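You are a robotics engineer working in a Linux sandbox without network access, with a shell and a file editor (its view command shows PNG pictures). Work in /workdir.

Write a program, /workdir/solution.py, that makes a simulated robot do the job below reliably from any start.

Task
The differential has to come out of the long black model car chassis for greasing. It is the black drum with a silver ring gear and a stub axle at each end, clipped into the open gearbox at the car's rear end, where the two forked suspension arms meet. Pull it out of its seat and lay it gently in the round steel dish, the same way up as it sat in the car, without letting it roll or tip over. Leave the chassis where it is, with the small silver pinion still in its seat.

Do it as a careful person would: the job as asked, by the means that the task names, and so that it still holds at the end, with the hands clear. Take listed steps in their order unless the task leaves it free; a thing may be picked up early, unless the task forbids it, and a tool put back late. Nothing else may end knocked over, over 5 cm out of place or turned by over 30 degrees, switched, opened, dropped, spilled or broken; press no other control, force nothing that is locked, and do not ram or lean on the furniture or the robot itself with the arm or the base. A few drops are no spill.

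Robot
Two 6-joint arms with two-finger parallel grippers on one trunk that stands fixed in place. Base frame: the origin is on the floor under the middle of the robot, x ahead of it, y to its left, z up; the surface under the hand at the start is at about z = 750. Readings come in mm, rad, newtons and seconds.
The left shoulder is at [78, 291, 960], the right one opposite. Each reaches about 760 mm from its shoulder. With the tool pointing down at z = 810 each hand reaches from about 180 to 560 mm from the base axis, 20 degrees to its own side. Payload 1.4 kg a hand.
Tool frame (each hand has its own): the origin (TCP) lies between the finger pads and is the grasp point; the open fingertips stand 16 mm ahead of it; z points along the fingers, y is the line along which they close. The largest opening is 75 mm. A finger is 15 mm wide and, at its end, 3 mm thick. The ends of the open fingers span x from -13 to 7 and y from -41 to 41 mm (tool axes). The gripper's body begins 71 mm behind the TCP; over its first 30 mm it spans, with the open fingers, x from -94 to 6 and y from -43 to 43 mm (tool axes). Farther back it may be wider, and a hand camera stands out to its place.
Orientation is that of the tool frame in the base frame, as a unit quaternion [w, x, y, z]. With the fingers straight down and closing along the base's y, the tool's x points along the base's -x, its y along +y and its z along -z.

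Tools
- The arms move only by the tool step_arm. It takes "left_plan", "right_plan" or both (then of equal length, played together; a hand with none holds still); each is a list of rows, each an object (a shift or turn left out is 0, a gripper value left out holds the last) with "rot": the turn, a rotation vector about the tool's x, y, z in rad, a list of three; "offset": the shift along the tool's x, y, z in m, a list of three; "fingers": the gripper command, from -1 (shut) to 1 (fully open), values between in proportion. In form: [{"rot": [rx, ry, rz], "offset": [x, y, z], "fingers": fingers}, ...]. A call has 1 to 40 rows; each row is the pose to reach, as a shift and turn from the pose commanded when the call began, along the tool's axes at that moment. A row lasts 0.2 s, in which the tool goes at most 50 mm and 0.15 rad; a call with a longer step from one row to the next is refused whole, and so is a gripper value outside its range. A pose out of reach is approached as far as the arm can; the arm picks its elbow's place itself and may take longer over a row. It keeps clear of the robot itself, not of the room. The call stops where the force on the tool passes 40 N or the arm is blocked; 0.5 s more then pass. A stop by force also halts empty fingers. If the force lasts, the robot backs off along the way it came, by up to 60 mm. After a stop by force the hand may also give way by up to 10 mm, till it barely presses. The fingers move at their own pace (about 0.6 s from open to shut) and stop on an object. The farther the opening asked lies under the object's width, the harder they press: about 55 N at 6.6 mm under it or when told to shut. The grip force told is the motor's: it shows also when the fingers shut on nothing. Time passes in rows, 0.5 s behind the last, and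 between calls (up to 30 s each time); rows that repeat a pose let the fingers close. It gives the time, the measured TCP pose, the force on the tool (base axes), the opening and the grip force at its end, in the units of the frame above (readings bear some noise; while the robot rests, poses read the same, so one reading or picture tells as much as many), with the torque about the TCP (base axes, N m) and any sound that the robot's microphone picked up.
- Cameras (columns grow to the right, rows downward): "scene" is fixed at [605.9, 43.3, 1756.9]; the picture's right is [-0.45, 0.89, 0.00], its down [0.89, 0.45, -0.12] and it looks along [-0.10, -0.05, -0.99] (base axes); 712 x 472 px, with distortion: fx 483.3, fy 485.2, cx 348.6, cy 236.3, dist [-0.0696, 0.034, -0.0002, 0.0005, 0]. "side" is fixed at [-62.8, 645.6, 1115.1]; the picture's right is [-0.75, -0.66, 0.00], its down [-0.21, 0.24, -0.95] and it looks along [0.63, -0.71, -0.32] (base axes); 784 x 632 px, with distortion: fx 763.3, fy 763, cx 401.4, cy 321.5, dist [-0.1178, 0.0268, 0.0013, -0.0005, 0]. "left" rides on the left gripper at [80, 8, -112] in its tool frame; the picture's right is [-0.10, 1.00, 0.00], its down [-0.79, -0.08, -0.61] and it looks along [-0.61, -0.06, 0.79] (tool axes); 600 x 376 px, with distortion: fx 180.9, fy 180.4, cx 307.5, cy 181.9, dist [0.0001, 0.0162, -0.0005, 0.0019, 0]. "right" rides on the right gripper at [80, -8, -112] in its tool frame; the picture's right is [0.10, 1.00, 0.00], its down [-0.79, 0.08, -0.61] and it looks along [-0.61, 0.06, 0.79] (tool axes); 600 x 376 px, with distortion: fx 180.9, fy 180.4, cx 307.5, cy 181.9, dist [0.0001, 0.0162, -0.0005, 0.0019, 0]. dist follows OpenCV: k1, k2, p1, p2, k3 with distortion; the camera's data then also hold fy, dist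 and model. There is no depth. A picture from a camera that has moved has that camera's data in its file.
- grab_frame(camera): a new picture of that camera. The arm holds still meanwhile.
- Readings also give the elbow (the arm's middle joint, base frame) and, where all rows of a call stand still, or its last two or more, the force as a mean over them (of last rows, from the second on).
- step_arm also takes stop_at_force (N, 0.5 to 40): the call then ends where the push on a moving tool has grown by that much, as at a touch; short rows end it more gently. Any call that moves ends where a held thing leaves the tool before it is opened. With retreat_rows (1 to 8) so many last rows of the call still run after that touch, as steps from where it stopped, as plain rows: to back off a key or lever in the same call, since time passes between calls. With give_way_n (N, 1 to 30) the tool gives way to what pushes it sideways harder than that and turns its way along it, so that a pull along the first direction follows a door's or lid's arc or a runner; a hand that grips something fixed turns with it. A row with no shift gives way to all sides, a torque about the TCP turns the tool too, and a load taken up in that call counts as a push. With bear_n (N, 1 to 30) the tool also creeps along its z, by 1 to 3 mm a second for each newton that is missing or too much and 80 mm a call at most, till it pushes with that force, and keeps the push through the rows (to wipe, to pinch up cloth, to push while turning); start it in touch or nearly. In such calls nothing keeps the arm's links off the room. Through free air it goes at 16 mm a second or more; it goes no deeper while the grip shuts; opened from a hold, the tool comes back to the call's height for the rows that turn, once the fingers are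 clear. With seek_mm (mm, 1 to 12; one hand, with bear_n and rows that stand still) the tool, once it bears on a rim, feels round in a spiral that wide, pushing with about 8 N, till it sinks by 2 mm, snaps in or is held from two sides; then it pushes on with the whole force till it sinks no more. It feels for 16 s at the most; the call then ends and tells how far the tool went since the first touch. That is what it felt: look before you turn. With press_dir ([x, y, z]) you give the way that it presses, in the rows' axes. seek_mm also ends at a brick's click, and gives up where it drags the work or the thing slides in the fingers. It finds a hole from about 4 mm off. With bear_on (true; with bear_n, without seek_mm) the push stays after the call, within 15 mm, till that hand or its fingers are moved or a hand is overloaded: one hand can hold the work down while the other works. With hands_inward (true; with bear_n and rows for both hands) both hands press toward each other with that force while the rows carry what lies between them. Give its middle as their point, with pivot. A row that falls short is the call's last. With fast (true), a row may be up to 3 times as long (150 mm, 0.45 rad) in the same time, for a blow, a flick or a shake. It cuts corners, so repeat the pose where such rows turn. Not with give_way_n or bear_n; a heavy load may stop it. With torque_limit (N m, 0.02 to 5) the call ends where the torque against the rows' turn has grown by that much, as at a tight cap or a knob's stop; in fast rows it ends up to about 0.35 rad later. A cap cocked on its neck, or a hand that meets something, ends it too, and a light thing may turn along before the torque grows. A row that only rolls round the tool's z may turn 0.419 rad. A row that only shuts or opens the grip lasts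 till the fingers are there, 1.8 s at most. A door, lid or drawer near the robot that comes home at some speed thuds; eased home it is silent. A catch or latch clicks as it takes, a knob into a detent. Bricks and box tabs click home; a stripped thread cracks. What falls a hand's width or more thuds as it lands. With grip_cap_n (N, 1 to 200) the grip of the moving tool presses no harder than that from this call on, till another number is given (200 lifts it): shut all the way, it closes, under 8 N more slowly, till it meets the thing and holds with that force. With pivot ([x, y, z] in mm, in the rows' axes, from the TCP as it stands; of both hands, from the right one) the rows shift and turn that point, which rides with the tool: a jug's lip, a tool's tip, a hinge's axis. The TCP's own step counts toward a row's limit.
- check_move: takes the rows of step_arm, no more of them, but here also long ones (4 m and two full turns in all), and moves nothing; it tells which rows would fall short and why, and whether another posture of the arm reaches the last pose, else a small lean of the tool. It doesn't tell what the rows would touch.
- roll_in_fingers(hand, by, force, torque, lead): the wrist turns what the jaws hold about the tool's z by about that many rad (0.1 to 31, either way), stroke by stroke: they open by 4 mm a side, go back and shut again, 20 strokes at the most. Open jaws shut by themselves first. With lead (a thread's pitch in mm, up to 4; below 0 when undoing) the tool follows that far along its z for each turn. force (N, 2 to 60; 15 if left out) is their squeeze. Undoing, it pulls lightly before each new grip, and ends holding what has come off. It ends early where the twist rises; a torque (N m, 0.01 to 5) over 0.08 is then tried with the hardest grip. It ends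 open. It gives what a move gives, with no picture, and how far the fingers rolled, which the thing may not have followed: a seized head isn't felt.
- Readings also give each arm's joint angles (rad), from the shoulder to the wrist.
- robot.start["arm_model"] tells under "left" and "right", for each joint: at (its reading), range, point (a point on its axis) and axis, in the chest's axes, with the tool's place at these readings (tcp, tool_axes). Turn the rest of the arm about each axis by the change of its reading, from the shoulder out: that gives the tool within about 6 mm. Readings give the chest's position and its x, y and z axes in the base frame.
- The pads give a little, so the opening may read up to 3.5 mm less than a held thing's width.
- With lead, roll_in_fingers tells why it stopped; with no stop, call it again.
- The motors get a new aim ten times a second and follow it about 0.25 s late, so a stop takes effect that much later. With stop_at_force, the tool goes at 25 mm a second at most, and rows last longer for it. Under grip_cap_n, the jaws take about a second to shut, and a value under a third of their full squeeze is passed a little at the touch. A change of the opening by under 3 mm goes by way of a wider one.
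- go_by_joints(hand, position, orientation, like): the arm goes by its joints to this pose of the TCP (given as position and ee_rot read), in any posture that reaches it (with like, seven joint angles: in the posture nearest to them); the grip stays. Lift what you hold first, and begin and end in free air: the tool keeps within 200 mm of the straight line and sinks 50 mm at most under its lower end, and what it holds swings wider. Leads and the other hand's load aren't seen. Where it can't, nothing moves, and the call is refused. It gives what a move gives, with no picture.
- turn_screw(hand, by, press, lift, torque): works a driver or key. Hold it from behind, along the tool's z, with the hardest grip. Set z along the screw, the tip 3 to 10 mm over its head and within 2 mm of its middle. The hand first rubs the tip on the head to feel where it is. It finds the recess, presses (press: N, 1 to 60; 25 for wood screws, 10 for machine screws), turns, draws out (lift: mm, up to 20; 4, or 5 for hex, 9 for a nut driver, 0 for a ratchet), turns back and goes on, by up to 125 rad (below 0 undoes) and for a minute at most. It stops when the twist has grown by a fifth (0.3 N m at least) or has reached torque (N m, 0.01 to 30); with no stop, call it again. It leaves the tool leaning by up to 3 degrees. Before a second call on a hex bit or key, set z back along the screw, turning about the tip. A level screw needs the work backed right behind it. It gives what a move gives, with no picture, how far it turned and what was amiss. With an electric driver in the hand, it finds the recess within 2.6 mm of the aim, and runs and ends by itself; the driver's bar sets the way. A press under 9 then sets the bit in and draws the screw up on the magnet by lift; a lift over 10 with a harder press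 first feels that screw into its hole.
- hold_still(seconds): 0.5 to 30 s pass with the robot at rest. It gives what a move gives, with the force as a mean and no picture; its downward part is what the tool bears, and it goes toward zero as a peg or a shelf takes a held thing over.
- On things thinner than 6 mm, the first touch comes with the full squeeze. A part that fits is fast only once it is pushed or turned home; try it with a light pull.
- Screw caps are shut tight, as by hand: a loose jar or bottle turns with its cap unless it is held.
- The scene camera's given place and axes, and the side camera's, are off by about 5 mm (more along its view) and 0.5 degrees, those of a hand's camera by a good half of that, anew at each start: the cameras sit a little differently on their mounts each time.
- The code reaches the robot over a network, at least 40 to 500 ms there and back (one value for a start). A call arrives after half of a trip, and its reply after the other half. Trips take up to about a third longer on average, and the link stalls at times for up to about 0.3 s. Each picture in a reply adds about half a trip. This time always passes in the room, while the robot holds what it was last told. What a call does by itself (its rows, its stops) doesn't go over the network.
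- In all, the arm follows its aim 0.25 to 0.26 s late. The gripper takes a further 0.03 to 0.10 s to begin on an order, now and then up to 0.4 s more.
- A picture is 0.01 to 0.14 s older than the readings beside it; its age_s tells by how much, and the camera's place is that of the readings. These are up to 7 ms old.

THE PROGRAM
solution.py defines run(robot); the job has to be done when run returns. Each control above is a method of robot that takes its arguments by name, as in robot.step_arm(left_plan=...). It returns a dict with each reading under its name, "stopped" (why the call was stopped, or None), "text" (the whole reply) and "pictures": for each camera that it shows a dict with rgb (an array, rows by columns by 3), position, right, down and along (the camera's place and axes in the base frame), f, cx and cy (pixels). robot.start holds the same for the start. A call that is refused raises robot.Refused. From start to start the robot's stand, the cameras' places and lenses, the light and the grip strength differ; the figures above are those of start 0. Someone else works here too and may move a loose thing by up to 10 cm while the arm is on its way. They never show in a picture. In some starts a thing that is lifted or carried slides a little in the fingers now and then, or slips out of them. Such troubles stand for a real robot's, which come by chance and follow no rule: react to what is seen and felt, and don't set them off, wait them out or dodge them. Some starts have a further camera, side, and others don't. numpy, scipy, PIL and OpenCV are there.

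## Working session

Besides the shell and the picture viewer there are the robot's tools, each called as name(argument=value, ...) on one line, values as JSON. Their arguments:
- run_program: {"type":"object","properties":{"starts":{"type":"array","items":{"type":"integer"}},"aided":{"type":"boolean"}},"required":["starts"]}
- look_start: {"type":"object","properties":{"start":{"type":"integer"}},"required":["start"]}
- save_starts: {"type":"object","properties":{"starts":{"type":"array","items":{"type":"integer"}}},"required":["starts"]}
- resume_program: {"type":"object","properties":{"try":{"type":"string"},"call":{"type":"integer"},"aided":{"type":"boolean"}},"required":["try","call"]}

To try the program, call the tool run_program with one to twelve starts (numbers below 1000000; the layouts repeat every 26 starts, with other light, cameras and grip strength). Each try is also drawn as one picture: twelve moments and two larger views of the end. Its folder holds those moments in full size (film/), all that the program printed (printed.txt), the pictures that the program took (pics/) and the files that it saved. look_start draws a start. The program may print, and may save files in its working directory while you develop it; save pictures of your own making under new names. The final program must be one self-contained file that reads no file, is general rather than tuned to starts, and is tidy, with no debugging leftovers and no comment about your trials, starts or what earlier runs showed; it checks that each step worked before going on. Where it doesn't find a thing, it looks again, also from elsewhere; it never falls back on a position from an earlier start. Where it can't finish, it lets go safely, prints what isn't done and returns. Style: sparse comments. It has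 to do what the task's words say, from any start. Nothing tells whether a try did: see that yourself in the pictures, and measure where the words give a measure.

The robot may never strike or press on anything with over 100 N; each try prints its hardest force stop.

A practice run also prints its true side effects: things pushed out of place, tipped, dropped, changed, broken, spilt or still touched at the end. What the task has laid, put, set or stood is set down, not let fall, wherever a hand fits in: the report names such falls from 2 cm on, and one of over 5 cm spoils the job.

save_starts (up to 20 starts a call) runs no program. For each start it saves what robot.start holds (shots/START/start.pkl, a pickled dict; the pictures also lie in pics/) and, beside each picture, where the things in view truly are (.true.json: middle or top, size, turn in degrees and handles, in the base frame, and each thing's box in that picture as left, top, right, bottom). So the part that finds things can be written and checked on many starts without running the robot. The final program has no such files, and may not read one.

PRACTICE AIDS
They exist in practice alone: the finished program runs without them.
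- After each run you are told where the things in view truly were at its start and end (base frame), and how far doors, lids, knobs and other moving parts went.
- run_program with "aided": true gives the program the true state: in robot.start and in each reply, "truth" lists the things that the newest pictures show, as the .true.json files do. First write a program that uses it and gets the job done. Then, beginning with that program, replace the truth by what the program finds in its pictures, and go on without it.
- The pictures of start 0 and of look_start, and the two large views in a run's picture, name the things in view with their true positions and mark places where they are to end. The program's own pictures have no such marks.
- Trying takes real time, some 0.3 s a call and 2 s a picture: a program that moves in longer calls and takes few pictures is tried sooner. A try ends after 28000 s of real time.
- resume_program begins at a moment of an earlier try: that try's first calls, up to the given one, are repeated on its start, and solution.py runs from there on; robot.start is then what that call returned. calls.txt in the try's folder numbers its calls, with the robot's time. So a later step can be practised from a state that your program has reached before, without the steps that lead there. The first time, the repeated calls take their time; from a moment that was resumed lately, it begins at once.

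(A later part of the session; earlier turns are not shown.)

View /workdir/dev/a.png

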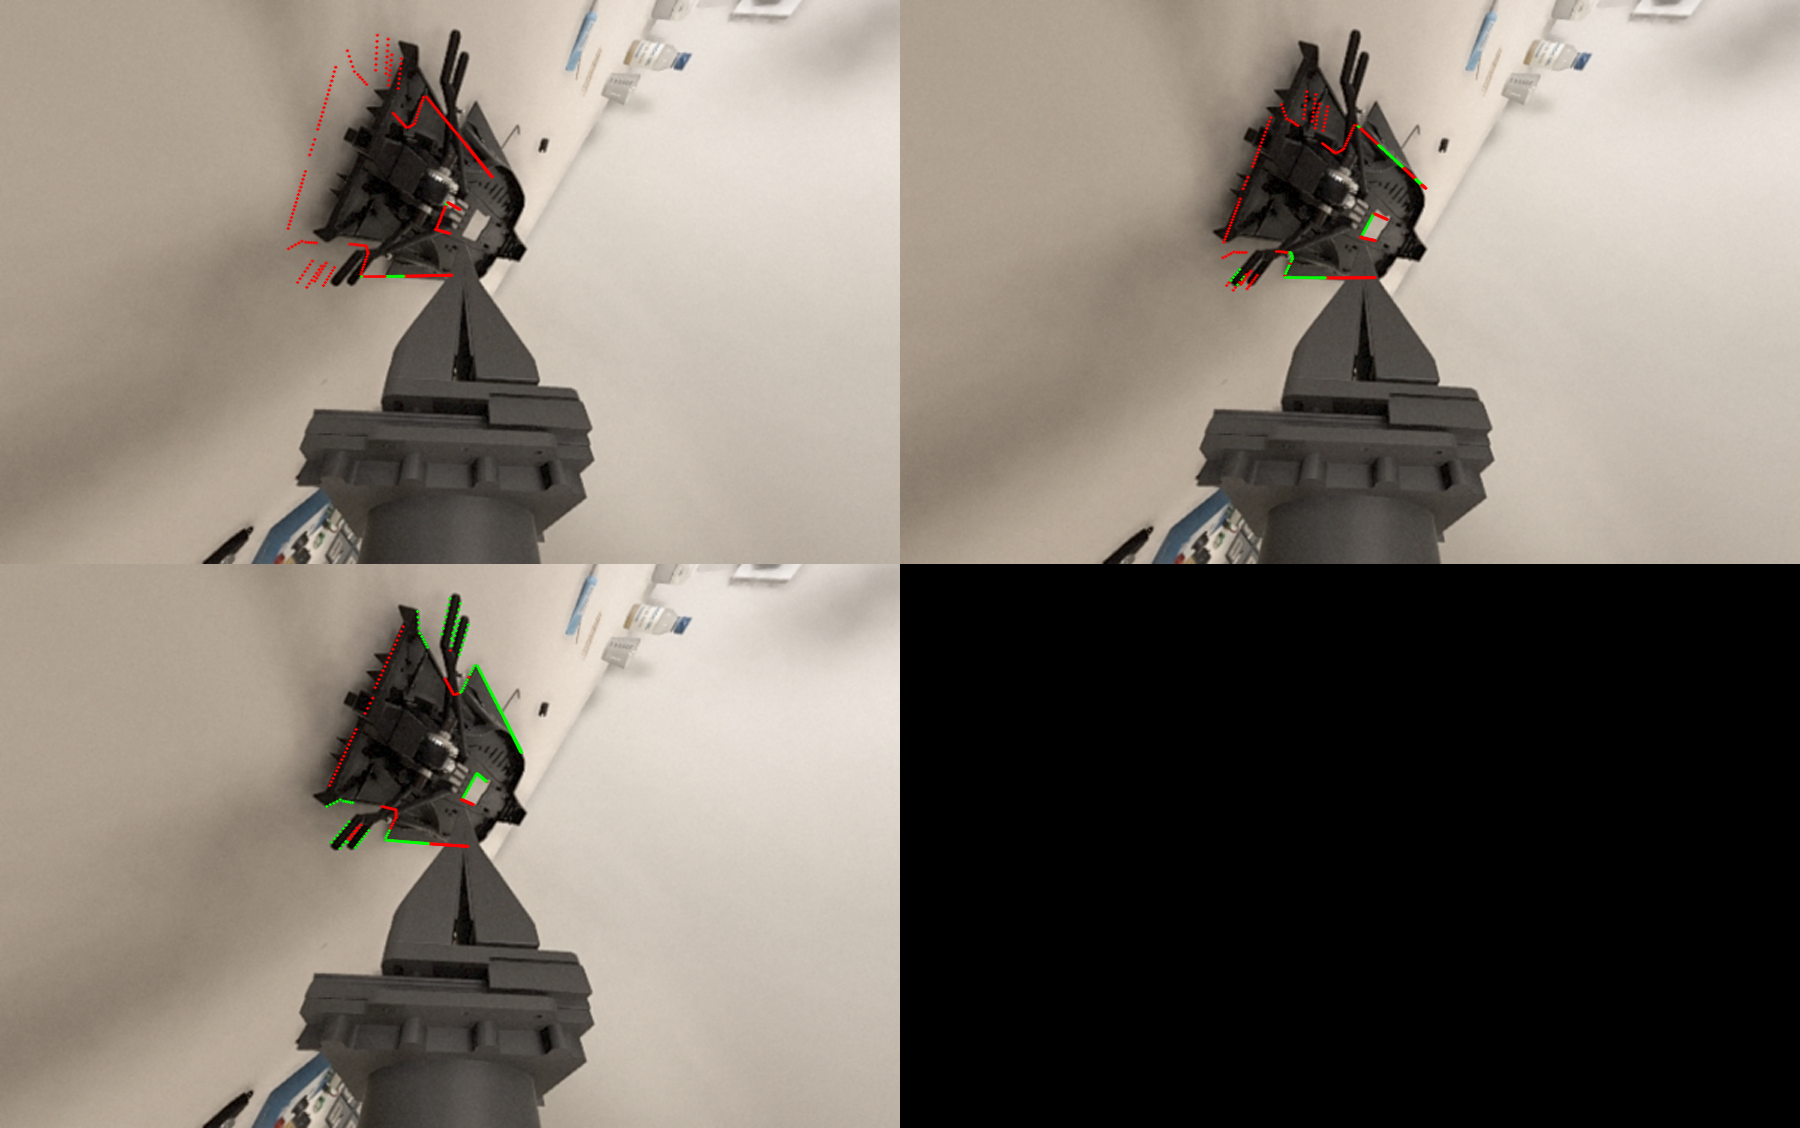

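```bash
cd /workdir/dev; ls -la; wc -l p0_head.py p1_vision.py p2_arm.py p3_job.py dbg.py mk.py; cat mk.py; cat p0_head.py; cat p1_vision.py
```

```text
total 383496
drwxr-xr-x 2 agent agent      4096 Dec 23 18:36 .
drwxr-xr-x 7 agent agent      4096 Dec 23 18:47 ..
-rw-r--r-- 1 agent agent      1696 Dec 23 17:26 S0.npy
-rw-r--r-- 1 agent agent      1696 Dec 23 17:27 S1.npy
-rw-r--r-- 1 agent agent   1087861 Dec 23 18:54 a.png
-rw-r--r-- 1 agent agent   2304040 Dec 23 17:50 b.png
-rw-r--r-- 1 agent agent   4065974 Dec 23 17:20 ba0.pkl
-rw-r--r-- 1 agent agent      4592 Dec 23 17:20 ba0.py
-rw-r--r-- 1 agent agent      3841 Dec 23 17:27 ba1.py
-rw-r--r-- 1 agent agent      3495 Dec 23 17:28 ba2.py
-rw-r--r-- 1 agent agent      3322 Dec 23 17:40 base1.py
-rw-r--r-- 1 agent agent    908126 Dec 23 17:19 c.png
-rw-r--r-- 1 agent agent      3110 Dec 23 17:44 coll.py
-rw-r--r-- 1 agent agent      2084 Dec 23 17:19 common.py
-rw-r--r-- 1 agent agent      1756 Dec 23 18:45 dbg.py
-rw-r--r-- 1 agent agent       887 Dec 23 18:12 dishdata.py
-rw-r--r-- 1 agent agent 111957431 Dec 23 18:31 dishfits.pkl
-rw-r--r-- 1 agent agent      1858 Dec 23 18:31 dishfn.py
-rw-r--r-- 1 agent agent 111956913 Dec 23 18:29 dishviews.pkl
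-rw-r--r-- 1 agent agent      1731 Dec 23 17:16 explore_base.py
-rw-r--r-- 1 agent agent       416 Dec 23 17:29 fingers.npy
-rw-r--r-- 1 agent agent       633 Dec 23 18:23 hand.py
-rw-r--r-- 1 agent agent      1380 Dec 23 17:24 kin.py
-rw-r--r-- 1 agent agent      1000 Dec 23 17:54 mk.py
-rw-r--r-- 1 agent agent       312 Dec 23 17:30 mk1.py
-rw-r--r-- 1 agent agent      1291 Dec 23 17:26 model0.py
-rw-r--r-- 1 agent agent      1284 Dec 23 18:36 p0_head.py
-rw-r--r-- 1 agent agent     10450 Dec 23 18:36 p1_old.py
-rw-r--r-- 1 agent agent     11524 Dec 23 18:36 p1_vision.py
-rw-r--r-- 1 agent agent      6841 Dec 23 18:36 p2_arm.py
-rw-r--r-- 1 agent agent      6607 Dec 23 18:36 p2_old.py
-rw-r--r-- 1 agent agent      6337 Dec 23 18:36 p3_job.py
-rw-r--r-- 1 agent agent      5813 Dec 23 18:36 p3_old.py
-rw-r--r-- 1 agent agent       992 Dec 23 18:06 probe.py
-rw-r--r-- 1 agent agent      4430 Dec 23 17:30 proto1.py
-rw-r--r-- 1 agent agent      1906 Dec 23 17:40 proto2.py
-rw-r--r-- 1 agent agent      3213 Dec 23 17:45 proto3.py
-rw-r--r-- 1 agent agent  83065229 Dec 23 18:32 rightviews.pkl
-rw-r--r-- 1 agent agent      1190 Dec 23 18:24 summ.py
-rw-r--r-- 1 agent agent       461 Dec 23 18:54 t.py
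-rw-r--r-- 1 agent agent      4892 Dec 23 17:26 trk.py
-rw-r--r-- 1 agent agent  77149895 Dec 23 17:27 views1.pkl
-rw-r--r-- 1 agent agent      2522 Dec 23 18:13 vis.py
   27 p0_head.py
  241 p1_vision.py
  139 p2_arm.py
  145 p3_job.py
   34 dbg.py
   18 mk.py
  604 total
import numpy as np,sys,re,textwrap
d='/workdir/dev/'
final='final' in sys.argv
def table(name,rows,per):
    items=['('+', '.join('%g'%(round(float(v),1)+0) for v in r)+')' for r in rows]
    return name+' = [\n'+''.join('    '+', '.join(items[i:i+per])+',\n' for i in range(0,len(items),per))+']\n'
V=np.load(d+'fingers.npy')
s=open(d+'p0_head.py').read()
s+='# Edges that stand out against the table: start, end, radius of the rod (or 0).\n'+table('CAR_EDGES',np.load(d+'S1.npy'),2)
s+="# The outlines of the left hand's fingers in the tool's frame, y from each finger's inner face.\nFINGER_EDGES = [\n"
for c in V: s+='    ['+', '.join('('+', '.join('%g'%(round(float(v),1)+0) for v in p)+')' for p in c)+'],\n'
s+=']\n\n\n'
for f in ('p1_vision.py','p2_arm.py','p3_job.py'): s+=open(d+f).read()
for a in sys.argv[1:]:
    if '=' in a: s+='\n'+a+'\n'
if final: s=''.join(l for l in s.splitlines(True) if '# DBG' not in l)
else: s+=open(d+'dbg.py').read()
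open('/workdir/solution.py','w').write(s)
"""Takes the differential out of the model car and lays it in the steel dish (lengths in mm)."""
from itertools import product

import cv2
import numpy as np
from numpy.linalg import inv, norm
from scipy.ndimage import gaussian_filter1d, map_coordinates
from scipy.spatial.transform import Rotation

SCORE = {}  # DBG
TABLE = 750
SEAT_HEIGHT = TABLE + 32
RIM_HEIGHT = TABLE + 20
RIM_RADIUS, FLOOR_RADIUS, DISH_DEPTH = 51, 41.5, 17
FOOT_RADIUS, FOOT_DEPTH = 45, 18.5
AXLE_LENGTH = 61.2
OPEN, FINGERTIP = 75, 16
JOINT_STIFFNESS = 1000 * np.array([80, 80, 80, 80, 10, 10, 10])  # N mm / rad

# The car's shape, from the middle of the seated differential: x to the nose, y left, z up.
SILHOUETTE = [(-61, 57), (36, 57), (36, 90), (266, 90), (294, 66), (303, 28), (438, 17), (438, -18),
              (303, -33), (294, -68), (266, -93), (36, -93), (36, -60), (-61, -60)]
WINDOW = [(152, 17), (212, 17), (212, -23), (152, -23)]
DIFFERENTIAL_EDGES = [(0, y0, 0, 0, y1, 0, radius) for *ends, radius in ((-30.5, -19, 4.7), (19, 30.5, 4.7), (-9.5, 4, 11.5))
                      for y0, y1 in (ends, ends[::-1])]
DIFFERENTIAL_EDGES += [(9, -10, 8, 4, -10, 3.5, 0), (-4, -10, -3.5, -9, -10, -8, 0),
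                       (3.5, -30.6, 3, -3.5, -30.6, -3, 0), (-3.5, 30.6, -3, 3.5, 30.6, 3, 0)]
def pose(rot=None, at=(0, 0, 0)):
    T = np.eye(4)
    T[:3, 3] = at
    if rot is not None:
        T[:3, :3] = rot
    return T


def shift(x, y, z):
    return pose(at=(x, y, z))


def turn(axis, degrees):
    return pose(Rotation.from_euler(axis, degrees, degrees=True).as_matrix())


def apply(T, points):
    return np.asarray(points, float) @ T[:3, :3].T + T[:3, 3]


def twist(x):
    return pose(Rotation.from_rotvec(x[:3]).as_matrix(), x[3:6])


def untwist(T):
    return np.r_[Rotation.from_matrix(T[:3, :3]).as_rotvec(), T[:3, 3]]


def apart(A, B):
    return norm(A[:3, 3] - B[:3, 3])


def unit(v):
    return v / (norm(v, axis=-1, keepdims=True) + 1e-9)


class View:
    """A picture with its camera's pose T."""

    def __init__(self, picture):
        self.lens = picture
        axes = np.array([picture['right'], picture['down'], picture['along']], float).T
        self.T = pose(Rotation.from_matrix(axes).as_matrix(), picture['position'])
        self.grey = cv2.GaussianBlur(picture['rgb'].astype(np.float32).mean(2), (0, 0), 0.6)
        self.white = np.percentile(self.grey, 70)
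        self.hidden = np.zeros(self.grey.shape, bool)

    def hide(self, points):
        """Ignores the part of the picture that the hull of these points (camera frame) covers."""
        mask = np.zeros(self.grey.shape, np.uint8)
        cv2.fillConvexPoly(mask, cv2.convexHull(np.round(self.pixels(points)).astype(np.int32)), 1)
        self.hidden |= cv2.dilate(mask, np.ones((5, 5))) > 0

    def pixels(self, points):
        c = self.lens
        depth = np.maximum(points[..., 2], 1)
        x, y = np.clip(points[..., 0] / depth, -2, 2), np.clip(points[..., 1] / depth, -2, 2)
        k1, k2, p1, p2, k3 = c['dist']
        r = x * x + y * y
        gain = 1 + k1 * r + k2 * r ** 2 + k3 * r ** 3
        return np.stack([c['f'] * (x * gain + 2 * p1 * x * y + p2 * (r + 2 * x * x)) + c['cx'],
                         c['fy'] * (y * gain + p1 * (r + 2 * y * y) + 2 * p2 * x * y) + c['cy']], -1)

    def read(self, uv):
        return map_coordinates(np.where(self.hidden, np.nan, self.grey), [uv[..., 1], uv[..., 0]], order=1, cval=np.nan)

    def plan(self, frame, xs, ys):
        """The picture laid onto the xy plane of a frame; NaN where it shows nothing."""
        X, Y = np.meshgrid(xs, ys)
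        return self.read(self.pixels(apply(inv(self.T) @ frame, np.dstack([X, Y, 0 * X])))) / self.white


def edge_points(segments, spacing=2.5):
    """Rows of point, direction and rod radius along segments (start, end, rod radius)."""
    rows = []
    for s in np.asarray(segments, float):
        length = norm(s[3:6] - s[:3])
        trim = min(1.5, length / 3)
        way = (s[3:6] - s[:3]) / length
        for d in np.linspace(trim, length - trim, max(2, int((length - 2 * trim) / spacing) + 1)):
            rows.append(np.r_[s[:3] + d * way, way, s[6]])
    return np.array(rows)


def outline(view, T, model):
    """Pixels and outward normals of a model's edges; T is the model in the camera."""
    points, ways = apply(T, model[:, :3]), model[:, 3:6] @ T[:3, :3].T
    along = unit(view.pixels(points + ways) - view.pixels(points))
    return view.pixels(points + unit(np.cross(ways, points)) * model[:, 6:]), along[:, ::-1] * [1, -1]


def profiles(view, uv, normals, reach):
    steps = np.arange(-reach - 2, reach + 2.01, 0.5)
    values = view.read(uv[:, None] + normals[:, None] * steps[None, :, None])
    return steps[4:-4], np.nan_to_num(values), ~np.isnan(values).any(1)


def dark_edges(view, uv, normals, reach, contrast=0.55):
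    """The steps from a dark thing to the bright table that lie nearest to an outline."""
    steps, values, ok = profiles(view, uv, normals, reach)
    inside, outside = values[:, :-8], values[:, 8:]
    valid = (inside < contrast * outside) & (outside > 0.3 * view.white)
    score = valid * (values[:, 5:-3] - values[:, 3:-5]) * np.exp(-0.5 * (steps / reach) ** 2)
    best, rows = score.argmax(1), np.arange(len(uv))
    ok &= (score[rows, best] > 0.05 * view.white) & (best > 0) & (best < len(steps) - 1)
    rise = np.maximum(np.diff(values[rows[:, None], best[:, None] + np.arange(9)]), 0) ** 2
    fine = rise @ (np.arange(8) - 3.5) / 2 / (rise.sum(1) + 1e-9)
    return uv + normals * (steps[best] + fine)[:, None], ok


def finger_edges(view, uv, normals, reach):
    return dark_edges(view, uv, normals, reach, 0.7)


def fit(view, guess, model, find, reaches, spread):
    """Robust fit of a model's pose in the camera; also gives which edge points agree."""
    x = np.zeros(7)  # turn, shift and the picture's edge bias
    prior = np.diag(1 / np.r_[spread, 0.3] ** 2)
    for reach in reaches:
        uv, normals = outline(view, guess @ twist(x), model)
        found, ok = find(view, uv, normals, reach)

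        def misfit(x):
            return ((outline(view, guess @ twist(x), model)[0] - found) * normals).sum(1) + x[6]

        r = misfit(x)
        J = np.stack([(misfit(x + e) - r) / e.sum() for e in np.diag([1e-4] * 3 + [1e-2] * 4)], 1)
        dx = np.zeros(7)
        for scale in (0.6, 0.3, 0.2, 0.2):
            w = 2 * ok / (1 + ((r + J @ dx) / (scale * reach)) ** 2) ** 2
            dx = -np.linalg.solve(J.T @ (J * w[:, None]) + prior, J.T @ (w * r) + prior @ x)
        x = x + dx
    return guess @ twist(x), ok & (np.abs(misfit(x)) < 0.8)


def best_fit(view, guesses, *how):
    return max((fit(view, guess, *how) for guess in guesses), key=lambda f: f[1].sum())


def snap(view, guess, model, span=20):
    """The likeliest poses of a dark model, from a search over turns, distances and picture shifts."""
    level = np.log(np.clip(view.grey / view.white, 0.15, 0.7))
    slopes = np.gradient(cv2.GaussianBlur(level, (0, 0), 2))
    gy, gx = [np.pad(g * ~view.hidden, 4 * span)[::2, ::2].copy() for g in slopes]
    size, found = 2 * span + 1, []
    for angles in product((-4, 0, 4), (-4, 0, 4), (-6, -3, 0, 3, 6)):
        for scale in (0.86, 0.93, 1, 1.07, 1.14):
            T = guess @ twist(np.r_[np.radians(angles), 0, 0, 0])
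            T[:3, 3] *= scale
            uv, normals = outline(view, T, model)
            cells = np.round(uv / 2).astype(int) + span
            keep = np.unique(cells[:, 0] // 2 * 4096 + cells[:, 1] // 2, return_index=True)[1]
            keep = keep[((cells[keep] >= 0) & (cells[keep] <= np.subtract(gx.shape[::-1], size))).all(1)]
            score = np.zeros((size, size), np.float32)
            for (u, v), (nu, nv) in zip(cells[keep].tolist(), normals[keep].tolist()):
                score += nu * gx[v:v + size, u:u + size] + nv * gy[v:v + size, u:u + size]
            _, top, _, at = cv2.minMaxLoc(score / np.sqrt(len(keep) + 1))
            found.append((top, shift(*(2 * np.subtract(at, span) * T[2, 3] / view.lens['f']), 0) @ T))
    return [T for _, T in sorted(found, key=lambda f: -f[0])[:8]]


def search_chassis(view):
    """The seat's frame from the chassis's silhouette anywhere on the table, or None."""
    cell, half = 4, 80
    xs, ys = np.arange(-50, 1250, cell), np.arange(-700, 700, cell)
    dark = np.clip((0.55 - view.plan(shift(0, 0, TABLE + 10), xs, ys)) / 0.3, 0, 1)
    dark = np.nan_to_num(dark, nan=0.5).astype(np.float32)
    best = (0.45, None)
    for yaw in range(-60, 61, 3):
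        frame = turn('z', yaw) @ shift(-190, 0, 0)
        shape = np.zeros((2 * half + 1,) * 2, np.uint8)
        for corners, value in ((SILHOUETTE, 1), (WINDOW, 0)):
            corners = apply(frame, np.c_[corners, np.zeros(len(corners))])[:, :2] / cell + half
            cv2.fillPoly(shape, [np.round(corners).astype(np.int32)], value)
        inner = shape - cv2.erode(shape, np.ones((9, 9)))
        outer = cv2.dilate(shape, np.ones((9, 9))) - shape
        kernel = (inner / inner.sum() - outer / outer.sum()).astype(np.float32)
        _, score, _, (i, j) = cv2.minMaxLoc(cv2.filter2D(dark, -1, kernel))
        if score > best[0]:
            best = score, shift(xs[i], ys[j], SEAT_HEIGHT) @ frame
    SCORE['car'] = best[0]  # DBG
    return best[1]


def search_dish(view, frame, span, heights=(0,)):
    """The rough frame of the dish's rim, within span of a level frame's origin, or None."""
    cell, margin = 2, 30
    xs = np.arange(-span - margin * cell, span + margin * cell, cell)
    spots = np.add.outer(1j * np.arange(-margin, margin + 1), np.arange(-margin, margin + 1)) * cell

    def circles(radius, height):
        plan = view.plan(frame @ shift(0, 0, height), xs, xs)
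        gy, gx = np.nan_to_num(np.gradient(cv2.GaussianBlur(np.log(np.maximum(plan, 0.25)), (0, 0), 0.7), cell))
        # Edge directions as doubled angles, so that either sign of contrast counts.
        field = (gx + 1j * gy) ** 2 / (gx ** 2 + gy ** 2 + 0.01 ** 2)
        ring = np.exp(-0.5 * ((np.abs(spots) - radius) / 1.3) ** 2)
        ring = ring / ring.sum() * np.exp(2j * np.angle(spots))
        return cv2.filter2D(field.real, -1, ring.real) + cv2.filter2D(field.imag, -1, ring.imag)

    scores = np.array([0.6 * circles(RIM_RADIUS, h) + 0.4 * circles(FLOOR_RADIUS, h - DISH_DEPTH) for h in heights])
    scores = scores[:, margin:-margin, margin:-margin]
    k, j, i = np.unravel_index(scores.argmax(), scores.shape)
    SCORE['dish'] = scores.max()  # DBG
    return frame @ shift(xs[i + margin], xs[j + margin], heights[k]) if scores.max() > 0.33 else None


def dish_outline(eye):
    """Edge points of the rim, and of the foot as far as it shows from this place."""
    a = np.radians(np.arange(0, 360, 3))
    rim, foot = [np.c_[r * np.cos(a), r * np.sin(a), z + 0 * a, np.sin(a), -np.cos(a), 0 * a, 0 * a]
                 for r, z in ((RIM_RADIUS, 0), (FOOT_RADIUS, -FOOT_DEPTH))]
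    crossing = foot[:, :2] + (eye[:2] - foot[:, :2]) * FOOT_DEPTH / (eye[2] + FOOT_DEPTH)
    return np.vstack([rim, foot[norm(crossing, axis=1) > RIM_RADIUS + 1]])


def crispness(view, uv, normals, reach):
    """How clearly a sharp step of either sign lies at each half pixel along the normals."""
    across = uv[:, None] + normals[:, None] * np.arange(-reach, reach + 0.1, 0.5)[None, :, None]
    along = (normals[:, ::-1] * [1, -1])[:, None]
    values = np.mean([view.read(across + d * along) for d in (-2, -0.7, 0.7, 2)], 0)
    slope = np.nan_to_num(np.gradient(np.log(np.maximum(values / view.white, 0.12)), 0.5, axis=1))
    return slope ** 2 / (slope ** 2 + 4 * gaussian_filter1d(np.abs(slope), 6) ** 2 + 0.008 ** 2)


def fit_dish(view, guess, reach=30):
    """The rim's frame near a guess, and the share of its outline that lies on sharp edges."""
    near, spread = inv(view.T) @ guess, np.array([0.025, 0.025, 0, 6, 6, 6])
    model = dish_outline(inv(near)[:3, 3])
    random = np.random.default_rng(0)
    swarm, x = random.normal(size=(20000, 6)), np.zeros(6)
    for jitter, blur in ((0.25, 3), (0.12, 2), (0.06, 1), (0.03, 0.5), (0, 0.5)):
        uv, normals = outline(view, near @ twist(x * spread), model)
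        moves = [((outline(view, near @ twist((x + e / 10) * spread), model)[0] - uv) * normals).sum(1) * 10
                 for e in np.eye(6)]
        table = gaussian_filter1d(crispness(view, uv, normals, reach), blur)
        cells = np.clip(np.round(2 * ((swarm - x) @ moves + reach)).astype(int), 0, 4 * reach)
        score = table[np.arange(len(uv)), cells].sum(1) / 120
        order = np.argsort(0.002 * (swarm ** 2).sum(1) - score)
        x = swarm[order[0]]
        swarm = np.repeat(swarm[order[:200]], 40, 0) + jitter * random.normal(size=(8000, 6))
    return guess @ twist(x * spread), score[order[0]]
```

```bash
cd /workdir/dev; cat p2_arm.py; cat p3_job.py; cat dbg.py
```

```text
DOWN = turn('y', 180)
CAR = edge_points(CAR_EDGES)
DIFFERENTIAL = edge_points(DIFFERENTIAL_EDGES, 1)


class Trouble(Exception):
    """A step didn't work."""


class Arm:
    """One arm. Poses are in the frame of its own readings, which is a little off the room's."""

    def __init__(self, robot, side):
        self.robot, self.side = robot, side
        self.model = robot.start['arm_model'][side]
        self.take(robot.start)
        self.aim = self.pose
        self.told_mount = self.mount = inv(self.pose) @ View(robot.start['pictures'][side]).T

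    def take(self, reading):
        w, x, y, z = reading[self.side + '_ee_rot']
        self.pose = pose(Rotation.from_quat([x, y, z, w]).as_matrix(), reading[self.side + '_position'])
        self.gap = reading[self.side + '_finger_gap']
        self.joints = np.array(reading[self.side + '_joint angles'])

    def plan(self, poses, gap=None):
        rows = []
        for T in poses:
            x = untwist(inv(self.aim) @ T)
            rows.append({'rot': x[:3].tolist(), 'offset': (x[3:] / 1000).tolist()})
            if gap is not None:
                rows[-1]['fingers'] = float(2 * gap / OPEN - 1)
        return {self.side + '_plan': rows}

    def reaches(self, *poses):
        return 'short' not in self.robot.check_move(**self.plan(poses))['text']

    def play(self, poses, gap=None):
        reply = self.robot.step_arm(**self.plan(poses, gap))
        self.take(reply)
        self.aim = poses[-1]
        if reply['stopped'] or 'out of reach' in reply['text']:
            self.aim = self.pose
            raise Trouble(f"the {self.side} arm stopped: {reply['stopped'] or 'out of reach'}")

    def move(self, target, step=30, gap=None):
        start, x = self.aim, untwist(inv(self.aim) @ target)
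        count = int(max(norm(x[3:]) / step, norm(x[:3]) / 0.12)) + 1
        poses = [start @ twist(x * (i + 1) / count) for i in range(count)] + [target]
        for first in range(0, len(poses), 40):
            self.play(poses[first:first + 40], gap)

    def steer(self, target, step=15):
        """Moves the aim by what the measured pose lacks, which makes up for the soft joints."""
        self.move(pose(target[:3, :3] @ self.pose[:3, :3].T @ self.aim[:3, :3],
                       self.aim[:3, 3] + target[:3, 3] - self.pose[:3, 3]), step)

    def rise(self, height, step=15):
        self.move(shift(0, 0, height) @ self.aim, step)

    def grip(self, gap):
        self.play([self.aim] * 5, gap)

    def forward(self, joints):
        T, m = np.eye(4), self.model
        for axis, point, angle in zip(m['axis'], m['point'], joints - m['at']):
            rot = Rotation.from_rotvec(np.multiply(axis, angle)).as_matrix()
            T = T @ pose(rot, point - rot @ point)
        return T @ pose(np.transpose(m['tool_axes']), m['tcp'])

    def flex(self, force):
        """The change of aim that makes the resting fingertips exert this force and no other."""
        here, tip = self.forward(self.joints), (0, 0, FINGERTIP)
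        levers = [(apply(self.forward(self.joints + e), tip) - apply(here, tip)) / 1e-4 for e in np.eye(7) * 1e-4]
        return inv(here) @ self.forward(self.joints + np.dot(levers, force) / JOINT_STIFFNESS)

    def look(self):
        view = View(self.robot.grab_frame(camera=self.side)['pictures'][self.side])
        self.pose = view.T @ inv(self.told_mount)
        view.T = self.pose @ self.mount
        for corners in self.fingers() + [list(product((-94, 6), (-55, 55), (-62, -100)))]:
            view.hide(apply(inv(self.mount), corners))
        return view

    def fingers(self):
        outlines = [np.add(c, [0, sign * self.gap / 2, 0]) for c, sign in zip(FINGER_EDGES, (-1, 1))]
        return outlines if self.side == 'left' else [c[::-1] * [1, -1, 1] for c in outlines]

    def calibrate(self):
        """Finds how the camera sits on the hand, from the open fingers against the table."""
        model = np.vstack([edge_points(np.c_[c[:-1], c[1:], np.zeros(len(c) - 1)], 3) for c in self.fingers()])
        view = self.look()
        view.hidden[:] = False
        T, agree = fit(view, inv(self.told_mount), model, finger_edges, (8, 5, 3, 2), [0.005] * 3 + [2.5] * 3)
        note('cal', self.side, agree.mean(), fmt(inv(self.told_mount) @ inv(T)))  # DBG
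        if agree.mean() < 0.6:
            return False
        self.mount = inv(T)
        return True

    def find_chassis(self, guess):
        """The seat's frame from high above, where the guess may be some centimetres off."""
        view = self.look()
        near = inv(view.T) @ guess
        T, agree = best_fit(view, [near] + snap(view, near, CAR), CAR, dark_edges, (7, 5, 3, 2), [0.1] * 3 + [30] * 3)
        note('car', self.side, 'wide', agree.sum(), fmt(inv(view.T @ T) @ self.pose)[3:], fmt(inv(near) @ T), T=T, mount=self.mount)  # DBG
        if agree.sum() < 170 or (view.T @ T)[2, 2] < np.cos(np.radians(12)):
            raise Trouble(f'the {self.side} camera does not find the chassis')
        return view.T @ T

    def see_chassis(self, guess):
        """The seat's frame within a few millimetres of where it was last seen."""
        view = self.look()
        near = inv(view.T) @ guess
        guesses = [near @ shift(*d) for d in np.vstack([np.zeros(3), 4 * np.eye(3), -4 * np.eye(3)])]
        T, agree = best_fit(view, guesses, CAR, dark_edges, (5, 4, 3, 2), [0.012] * 3 + [4] * 3)
        note('car', self.side, 'near', agree.sum(), fmt(inv(view.T @ T) @ self.pose)[3:], fmt(inv(near) @ T), T=T, mount=self.mount)  # DBG
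        if agree.sum() < (130 if self.side == 'left' else 80) or apart(T, near) > 10:
            raise Trouble(f'the {self.side} camera has lost the chassis')
        return view.T @ T

    def see_dish(self, view, guess):
        """The rim's frame, turned like the guess, wherever the dish stands in view."""
        guesses = [guess, search_dish(view, guess, 160, range(-24, 25, 6))]
        found, score = max((fit_dish(view, g) for g in guesses if g is not None), key=lambda f: f[1])
        note('dish', SCORE['dish'], score, fmt(inv(found) @ self.pose)[3:], fmt(inv(guess) @ found), T=inv(view.T) @ found, mount=self.mount)  # DBG
        if score < 0.41:
            raise Trouble(f'the {self.side} camera has lost the dish')
        return pose(guess[:3, :3], found[:3, 3])

    def see_differential(self, view, guess, slack):
        """The differential's frame near a guess, or None."""
        near = inv(view.T) @ guess
        guesses = [near @ shift(x, y, 0) for x in (0, -slack, slack) for y in (0, -slack, slack)]
        T, agree = best_fit(view, guesses, DIFFERENTIAL, dark_edges, (6, 4, 3, 2), [0.05, 1e-4, 0.1, 4, 4, 2])
        note('diff', agree.sum(), fmt(inv(near) @ T), T=T, mount=self.mount)  # DBG
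        return view.T @ T if agree.sum() > 24 else None


# Tool poses in the frame of the differential: the left hand grips the axle's ends, the right one
# presses its shut fingers on the block behind the gearbox.
GRIP = turn('y', -20) @ DOWN @ shift(-1, 0, -9)
HOLD = shift(-36, -1, 3) @ turn('z', 31) @ turn('y', -58) @ turn('z', -88) @ DOWN @ shift(0, 0, -FINGERTIP)
WAIT = shift(-35, -90, 35) @ HOLD
# In the dish it lies on its ring gear and the far stub axle, so it is put down partly tilted.
LAY = shift(0, 3, 0) @ turn('x', 9)


class Job:
    def __init__(self, robot):
        self.robot = robot
        self.left, self.right = Arm(robot, 'left'), Arm(robot, 'right')

    def park(self):
        self.left.move(shift(290, 330, 880) @ turn('z', 70) @ DOWN, gap=OPEN)
        self.right.move(shift(270, -200, 880) @ turn('z', -60) @ DOWN, gap=OPEN)

    def fixed_view(self):
        return View(self.robot.grab_frame(camera='scene')['pictures']['scene'])

    def home_in(self, arm, see, frame, target, stages):
        """Comes down on a target in stages, each until the hand is seen to be over it."""
        for height, slack in stages:
            for _ in range(8):
                arm.steer(frame @ shift(0, 0, height) @ target(), 15 if height > 20 else 4)
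                frame = see(frame)
                off = (inv(frame) @ arm.pose @ inv(target()))[:3, 3]
                if norm(off[:2] * [0.7, 1]) < slack and off[2] - height < 1.5 + height / 3:
                    break
            else:
                raise Trouble(f'the {arm.side} hand does not settle on its place')
        return frame

    def see_dish(self, guess):
        view = self.left.look()
        if abs(self.left.gap - AXLE_LENGTH) > 3:
            raise Trouble('the differential slipped out')
        self.left.see_differential(view, self.left.pose @ inv(self.held), 3)
        view.hide(apply(inv(self.left.mount) @ inv(self.held), list(product((-8, 8), (-31, 31), (-8, 8)))))
        return self.left.see_dish(view, guess)

    def do(self):
        left, right = self.left, self.right
        self.park()
        left.calibrate()
        right.calibrate()
        view = self.fixed_view()
        rough_seat = seat = search_chassis(view)
        rough_dish = search_dish(view, shift(430, 150, RIM_HEIGHT), 330)
        note('found', SCORE['car'], SCORE['dish'], fmt(seat), rough_dish[:3, 3])  # DBG

        right.move(seat @ shift(-10, -20, 90) @ HOLD, gap=0)
        right_seat = right.find_chassis(seat)
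        for height in (55, 25):
            right.steer(right_seat @ shift(0, -5, height) @ HOLD)
            right_seat = right.see_chassis(right_seat)
        right.steer(right_seat @ WAIT, 25)

        left.move(seat @ shift(0, 0, 75) @ GRIP, gap=69)
        seat = left.find_chassis(seat)
        seat = self.home_in(left, left.see_chassis, seat, lambda: GRIP, ((45, 6), (24, 2.5), (15, 1.5), (7, 2), (0, 1.8)))
        left.grip(0)
        seat = left.see_chassis(seat)
        self.held = held = inv(seat) @ left.pose
        note('GRIP', left.gap, fmt(held @ inv(GRIP)))  # DBG

        again = search_chassis(self.fixed_view())
        note('again', SCORE['car'], fmt(inv(rough_seat) @ again) if again is not None else None)  # DBG
        for place in ((-15, -20, 16), (0, 0, 8)):
            right.steer(right_seat @ shift(*place) @ HOLD)
            right_seat = right.see_chassis(right_seat)
        right.steer(right_seat @ shift(0, 0, -5) @ HOLD, 3)
        touch = right.aim
        ramp = [touch @ right.flex([0, 0, -f]) for f in np.linspace(0, 6, 7)]
        right.play(ramp[1:] + ramp[-1:])
        right_seat = right.see_chassis(right_seat)
        note('PRESS', fmt(inv(right_seat) @ right.pose @ inv(HOLD)))  # DBG

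        low = left.pose[2, 3]
        for _ in range(12):
            left.rise(4, 2)
            note('pull', round(left.pose[2, 3] - low, 1))  # DBG
            if left.pose[2, 3] > low + 5:
                break
        left.steer(seat @ shift(0, 0, 20) @ held, 4)
        right.play(ramp[-2::-1])
        right.steer(right_seat @ shift(-10, -10, 10) @ HOLD, 5)
        right.move(right_seat @ WAIT)
        left.steer(seat @ shift(0, 0, 33) @ held, 6)
        seat = left.see_chassis(seat)
        left.steer(seat @ shift(0, 0, 33) @ held, 6)
        right.move(shift(270, -200, 880) @ turn('z', -60) @ DOWN)

        middle = rough_dish[:3, 3] + seat[:3, 3] - rough_seat[:3, 3]
        for yaw in (0, -30, 30, -60, 60, 90):
            dish = pose(seat[:3, :3], middle) @ turn('z', yaw)
            if left.reaches(dish @ shift(0, 0, 40) @ held, shift(-12, 0, -20) @ dish @ LAY @ held):
                break
        note('yaw', yaw)  # DBG
        left.move(shift(0, 0, 42) @ dish @ held, 9)
        dish = self.see_dish(dish)
        dish = self.home_in(left, self.see_dish, dish, lambda: LAY @ self.held, ((28, 6), (14, 3), (6, 3)))
        stalled, resting = 0, left.aim
        for _ in range(20):
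            before = left.pose[2, 3]
            left.rise(-2, 1)
            height = (inv(dish) @ left.pose @ inv(LAY @ self.held))[2, 3]
            stalled = stalled + 1 if before - left.pose[2, 3] < 0.6 else 0
            resting = resting if stalled else left.aim
            note('lower', height, stalled, truth=1)  # DBG
            if stalled >= (2 if height < 2.5 else 6):
                break
        left.move(resting, 2)
        dish = self.see_dish(dish)
        laid = left.pose @ inv(self.held)
        left.grip(OPEN)
        note('opened', fmt(inv(dish) @ left.pose @ inv(self.held)), truth=1)  # DBG
        left.look()  # DBG
        left.move(dish @ shift(0, -3, 14) @ inv(dish) @ left.aim, 3)
        left.rise(45)
        view = left.look()
        dish = left.see_dish(view, dish)
        left.see_differential(view, laid @ shift(0, -3, 0) @ turn('x', 8), 5)
        self.park()
        self.fixed_view()
        note('end', truth=1)  # DBG


def run(robot):
    job = Job(robot)
    try:
        job.do()
    except (Trouble, robot.Refused) as trouble:
        print('Not done:', trouble)
        if job.left.gap < 50:
            job.left.look()
            job.left.move(shift(0, 0, 40) @ job.left.aim, gap=OPEN)
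            job.left.look()
            job.park()
            job.left.look()
            job.fixed_view()
            job.robot.grab_frame(camera='side') if 'side' in robot.start['pictures'] else 0


import pickle, builtins, sys
LOG = []
_out = open('notes.txt', 'w')
def fmt(T): return np.round(untwist(T) * ([57.3] * 3 + [1] * 3), 1).tolist()
def note(*a, truth=0, **k):
    r = [e for e in LOG if e['kind'] in ('step_arm', 'hold_still')]
    t = [e for e in LOG if 'truth' in e.get('reply', {})]
    extra = [(x['name'][:5], x['centre'], x.get('yaw'), x.get('tilt', x.get('now'))) for x in t[-1]['reply']['truth'] if x['name'] in ('differential', 'steel parts dish')] if truth and t else ''
    print(r[-1]['reply']['clock'] if r else 0, *[round(float(x), 2) if isinstance(x, (float, np.floating)) else x for x in a], extra, file=_out, flush=True)
    LOG.append(dict(kind='note', a=a, **k))
class Spy:
    def __init__(s, r): s.r = r; s.start = r.start; s.Refused = r.Refused; LOG.append(dict(kind='start', reply=r.start))
    def __getattr__(s, n):
        def f(**k):
            r = getattr(s.r, n)(**k); LOG.append(dict(kind=n, args=k, reply=r))
            if n == 'step_arm':
                odd = [l for l in r['text'].split('\n') if 'heard' in l or 'short' in l or 'reach' in l]
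                if odd or r['stopped']: note('!!', odd, r['stopped'])
            return r
        return f
_run = run
def run(robot):
    try: _run(Spy(robot))
    finally: pickle.dump(LOG, open('log.pkl', 'wb'))
def revive(robot, name):
    """A Job for a resumed try, with the earlier try's start data and calibration."""
    L = pickle.load(open(f'/workdir/runs/{name}/log.pkl', 'rb')); now = robot.start
    robot.start = L[0]['reply']; job = Job(robot)
    for arm in (job.left, job.right):
        arm.take(now); arm.aim = arm.pose
        arm.mount = [e['mount'] for e in L if e['kind'] == 'note' and e['a'][:2] == ('car', arm.side)][0]
    return job, L
```

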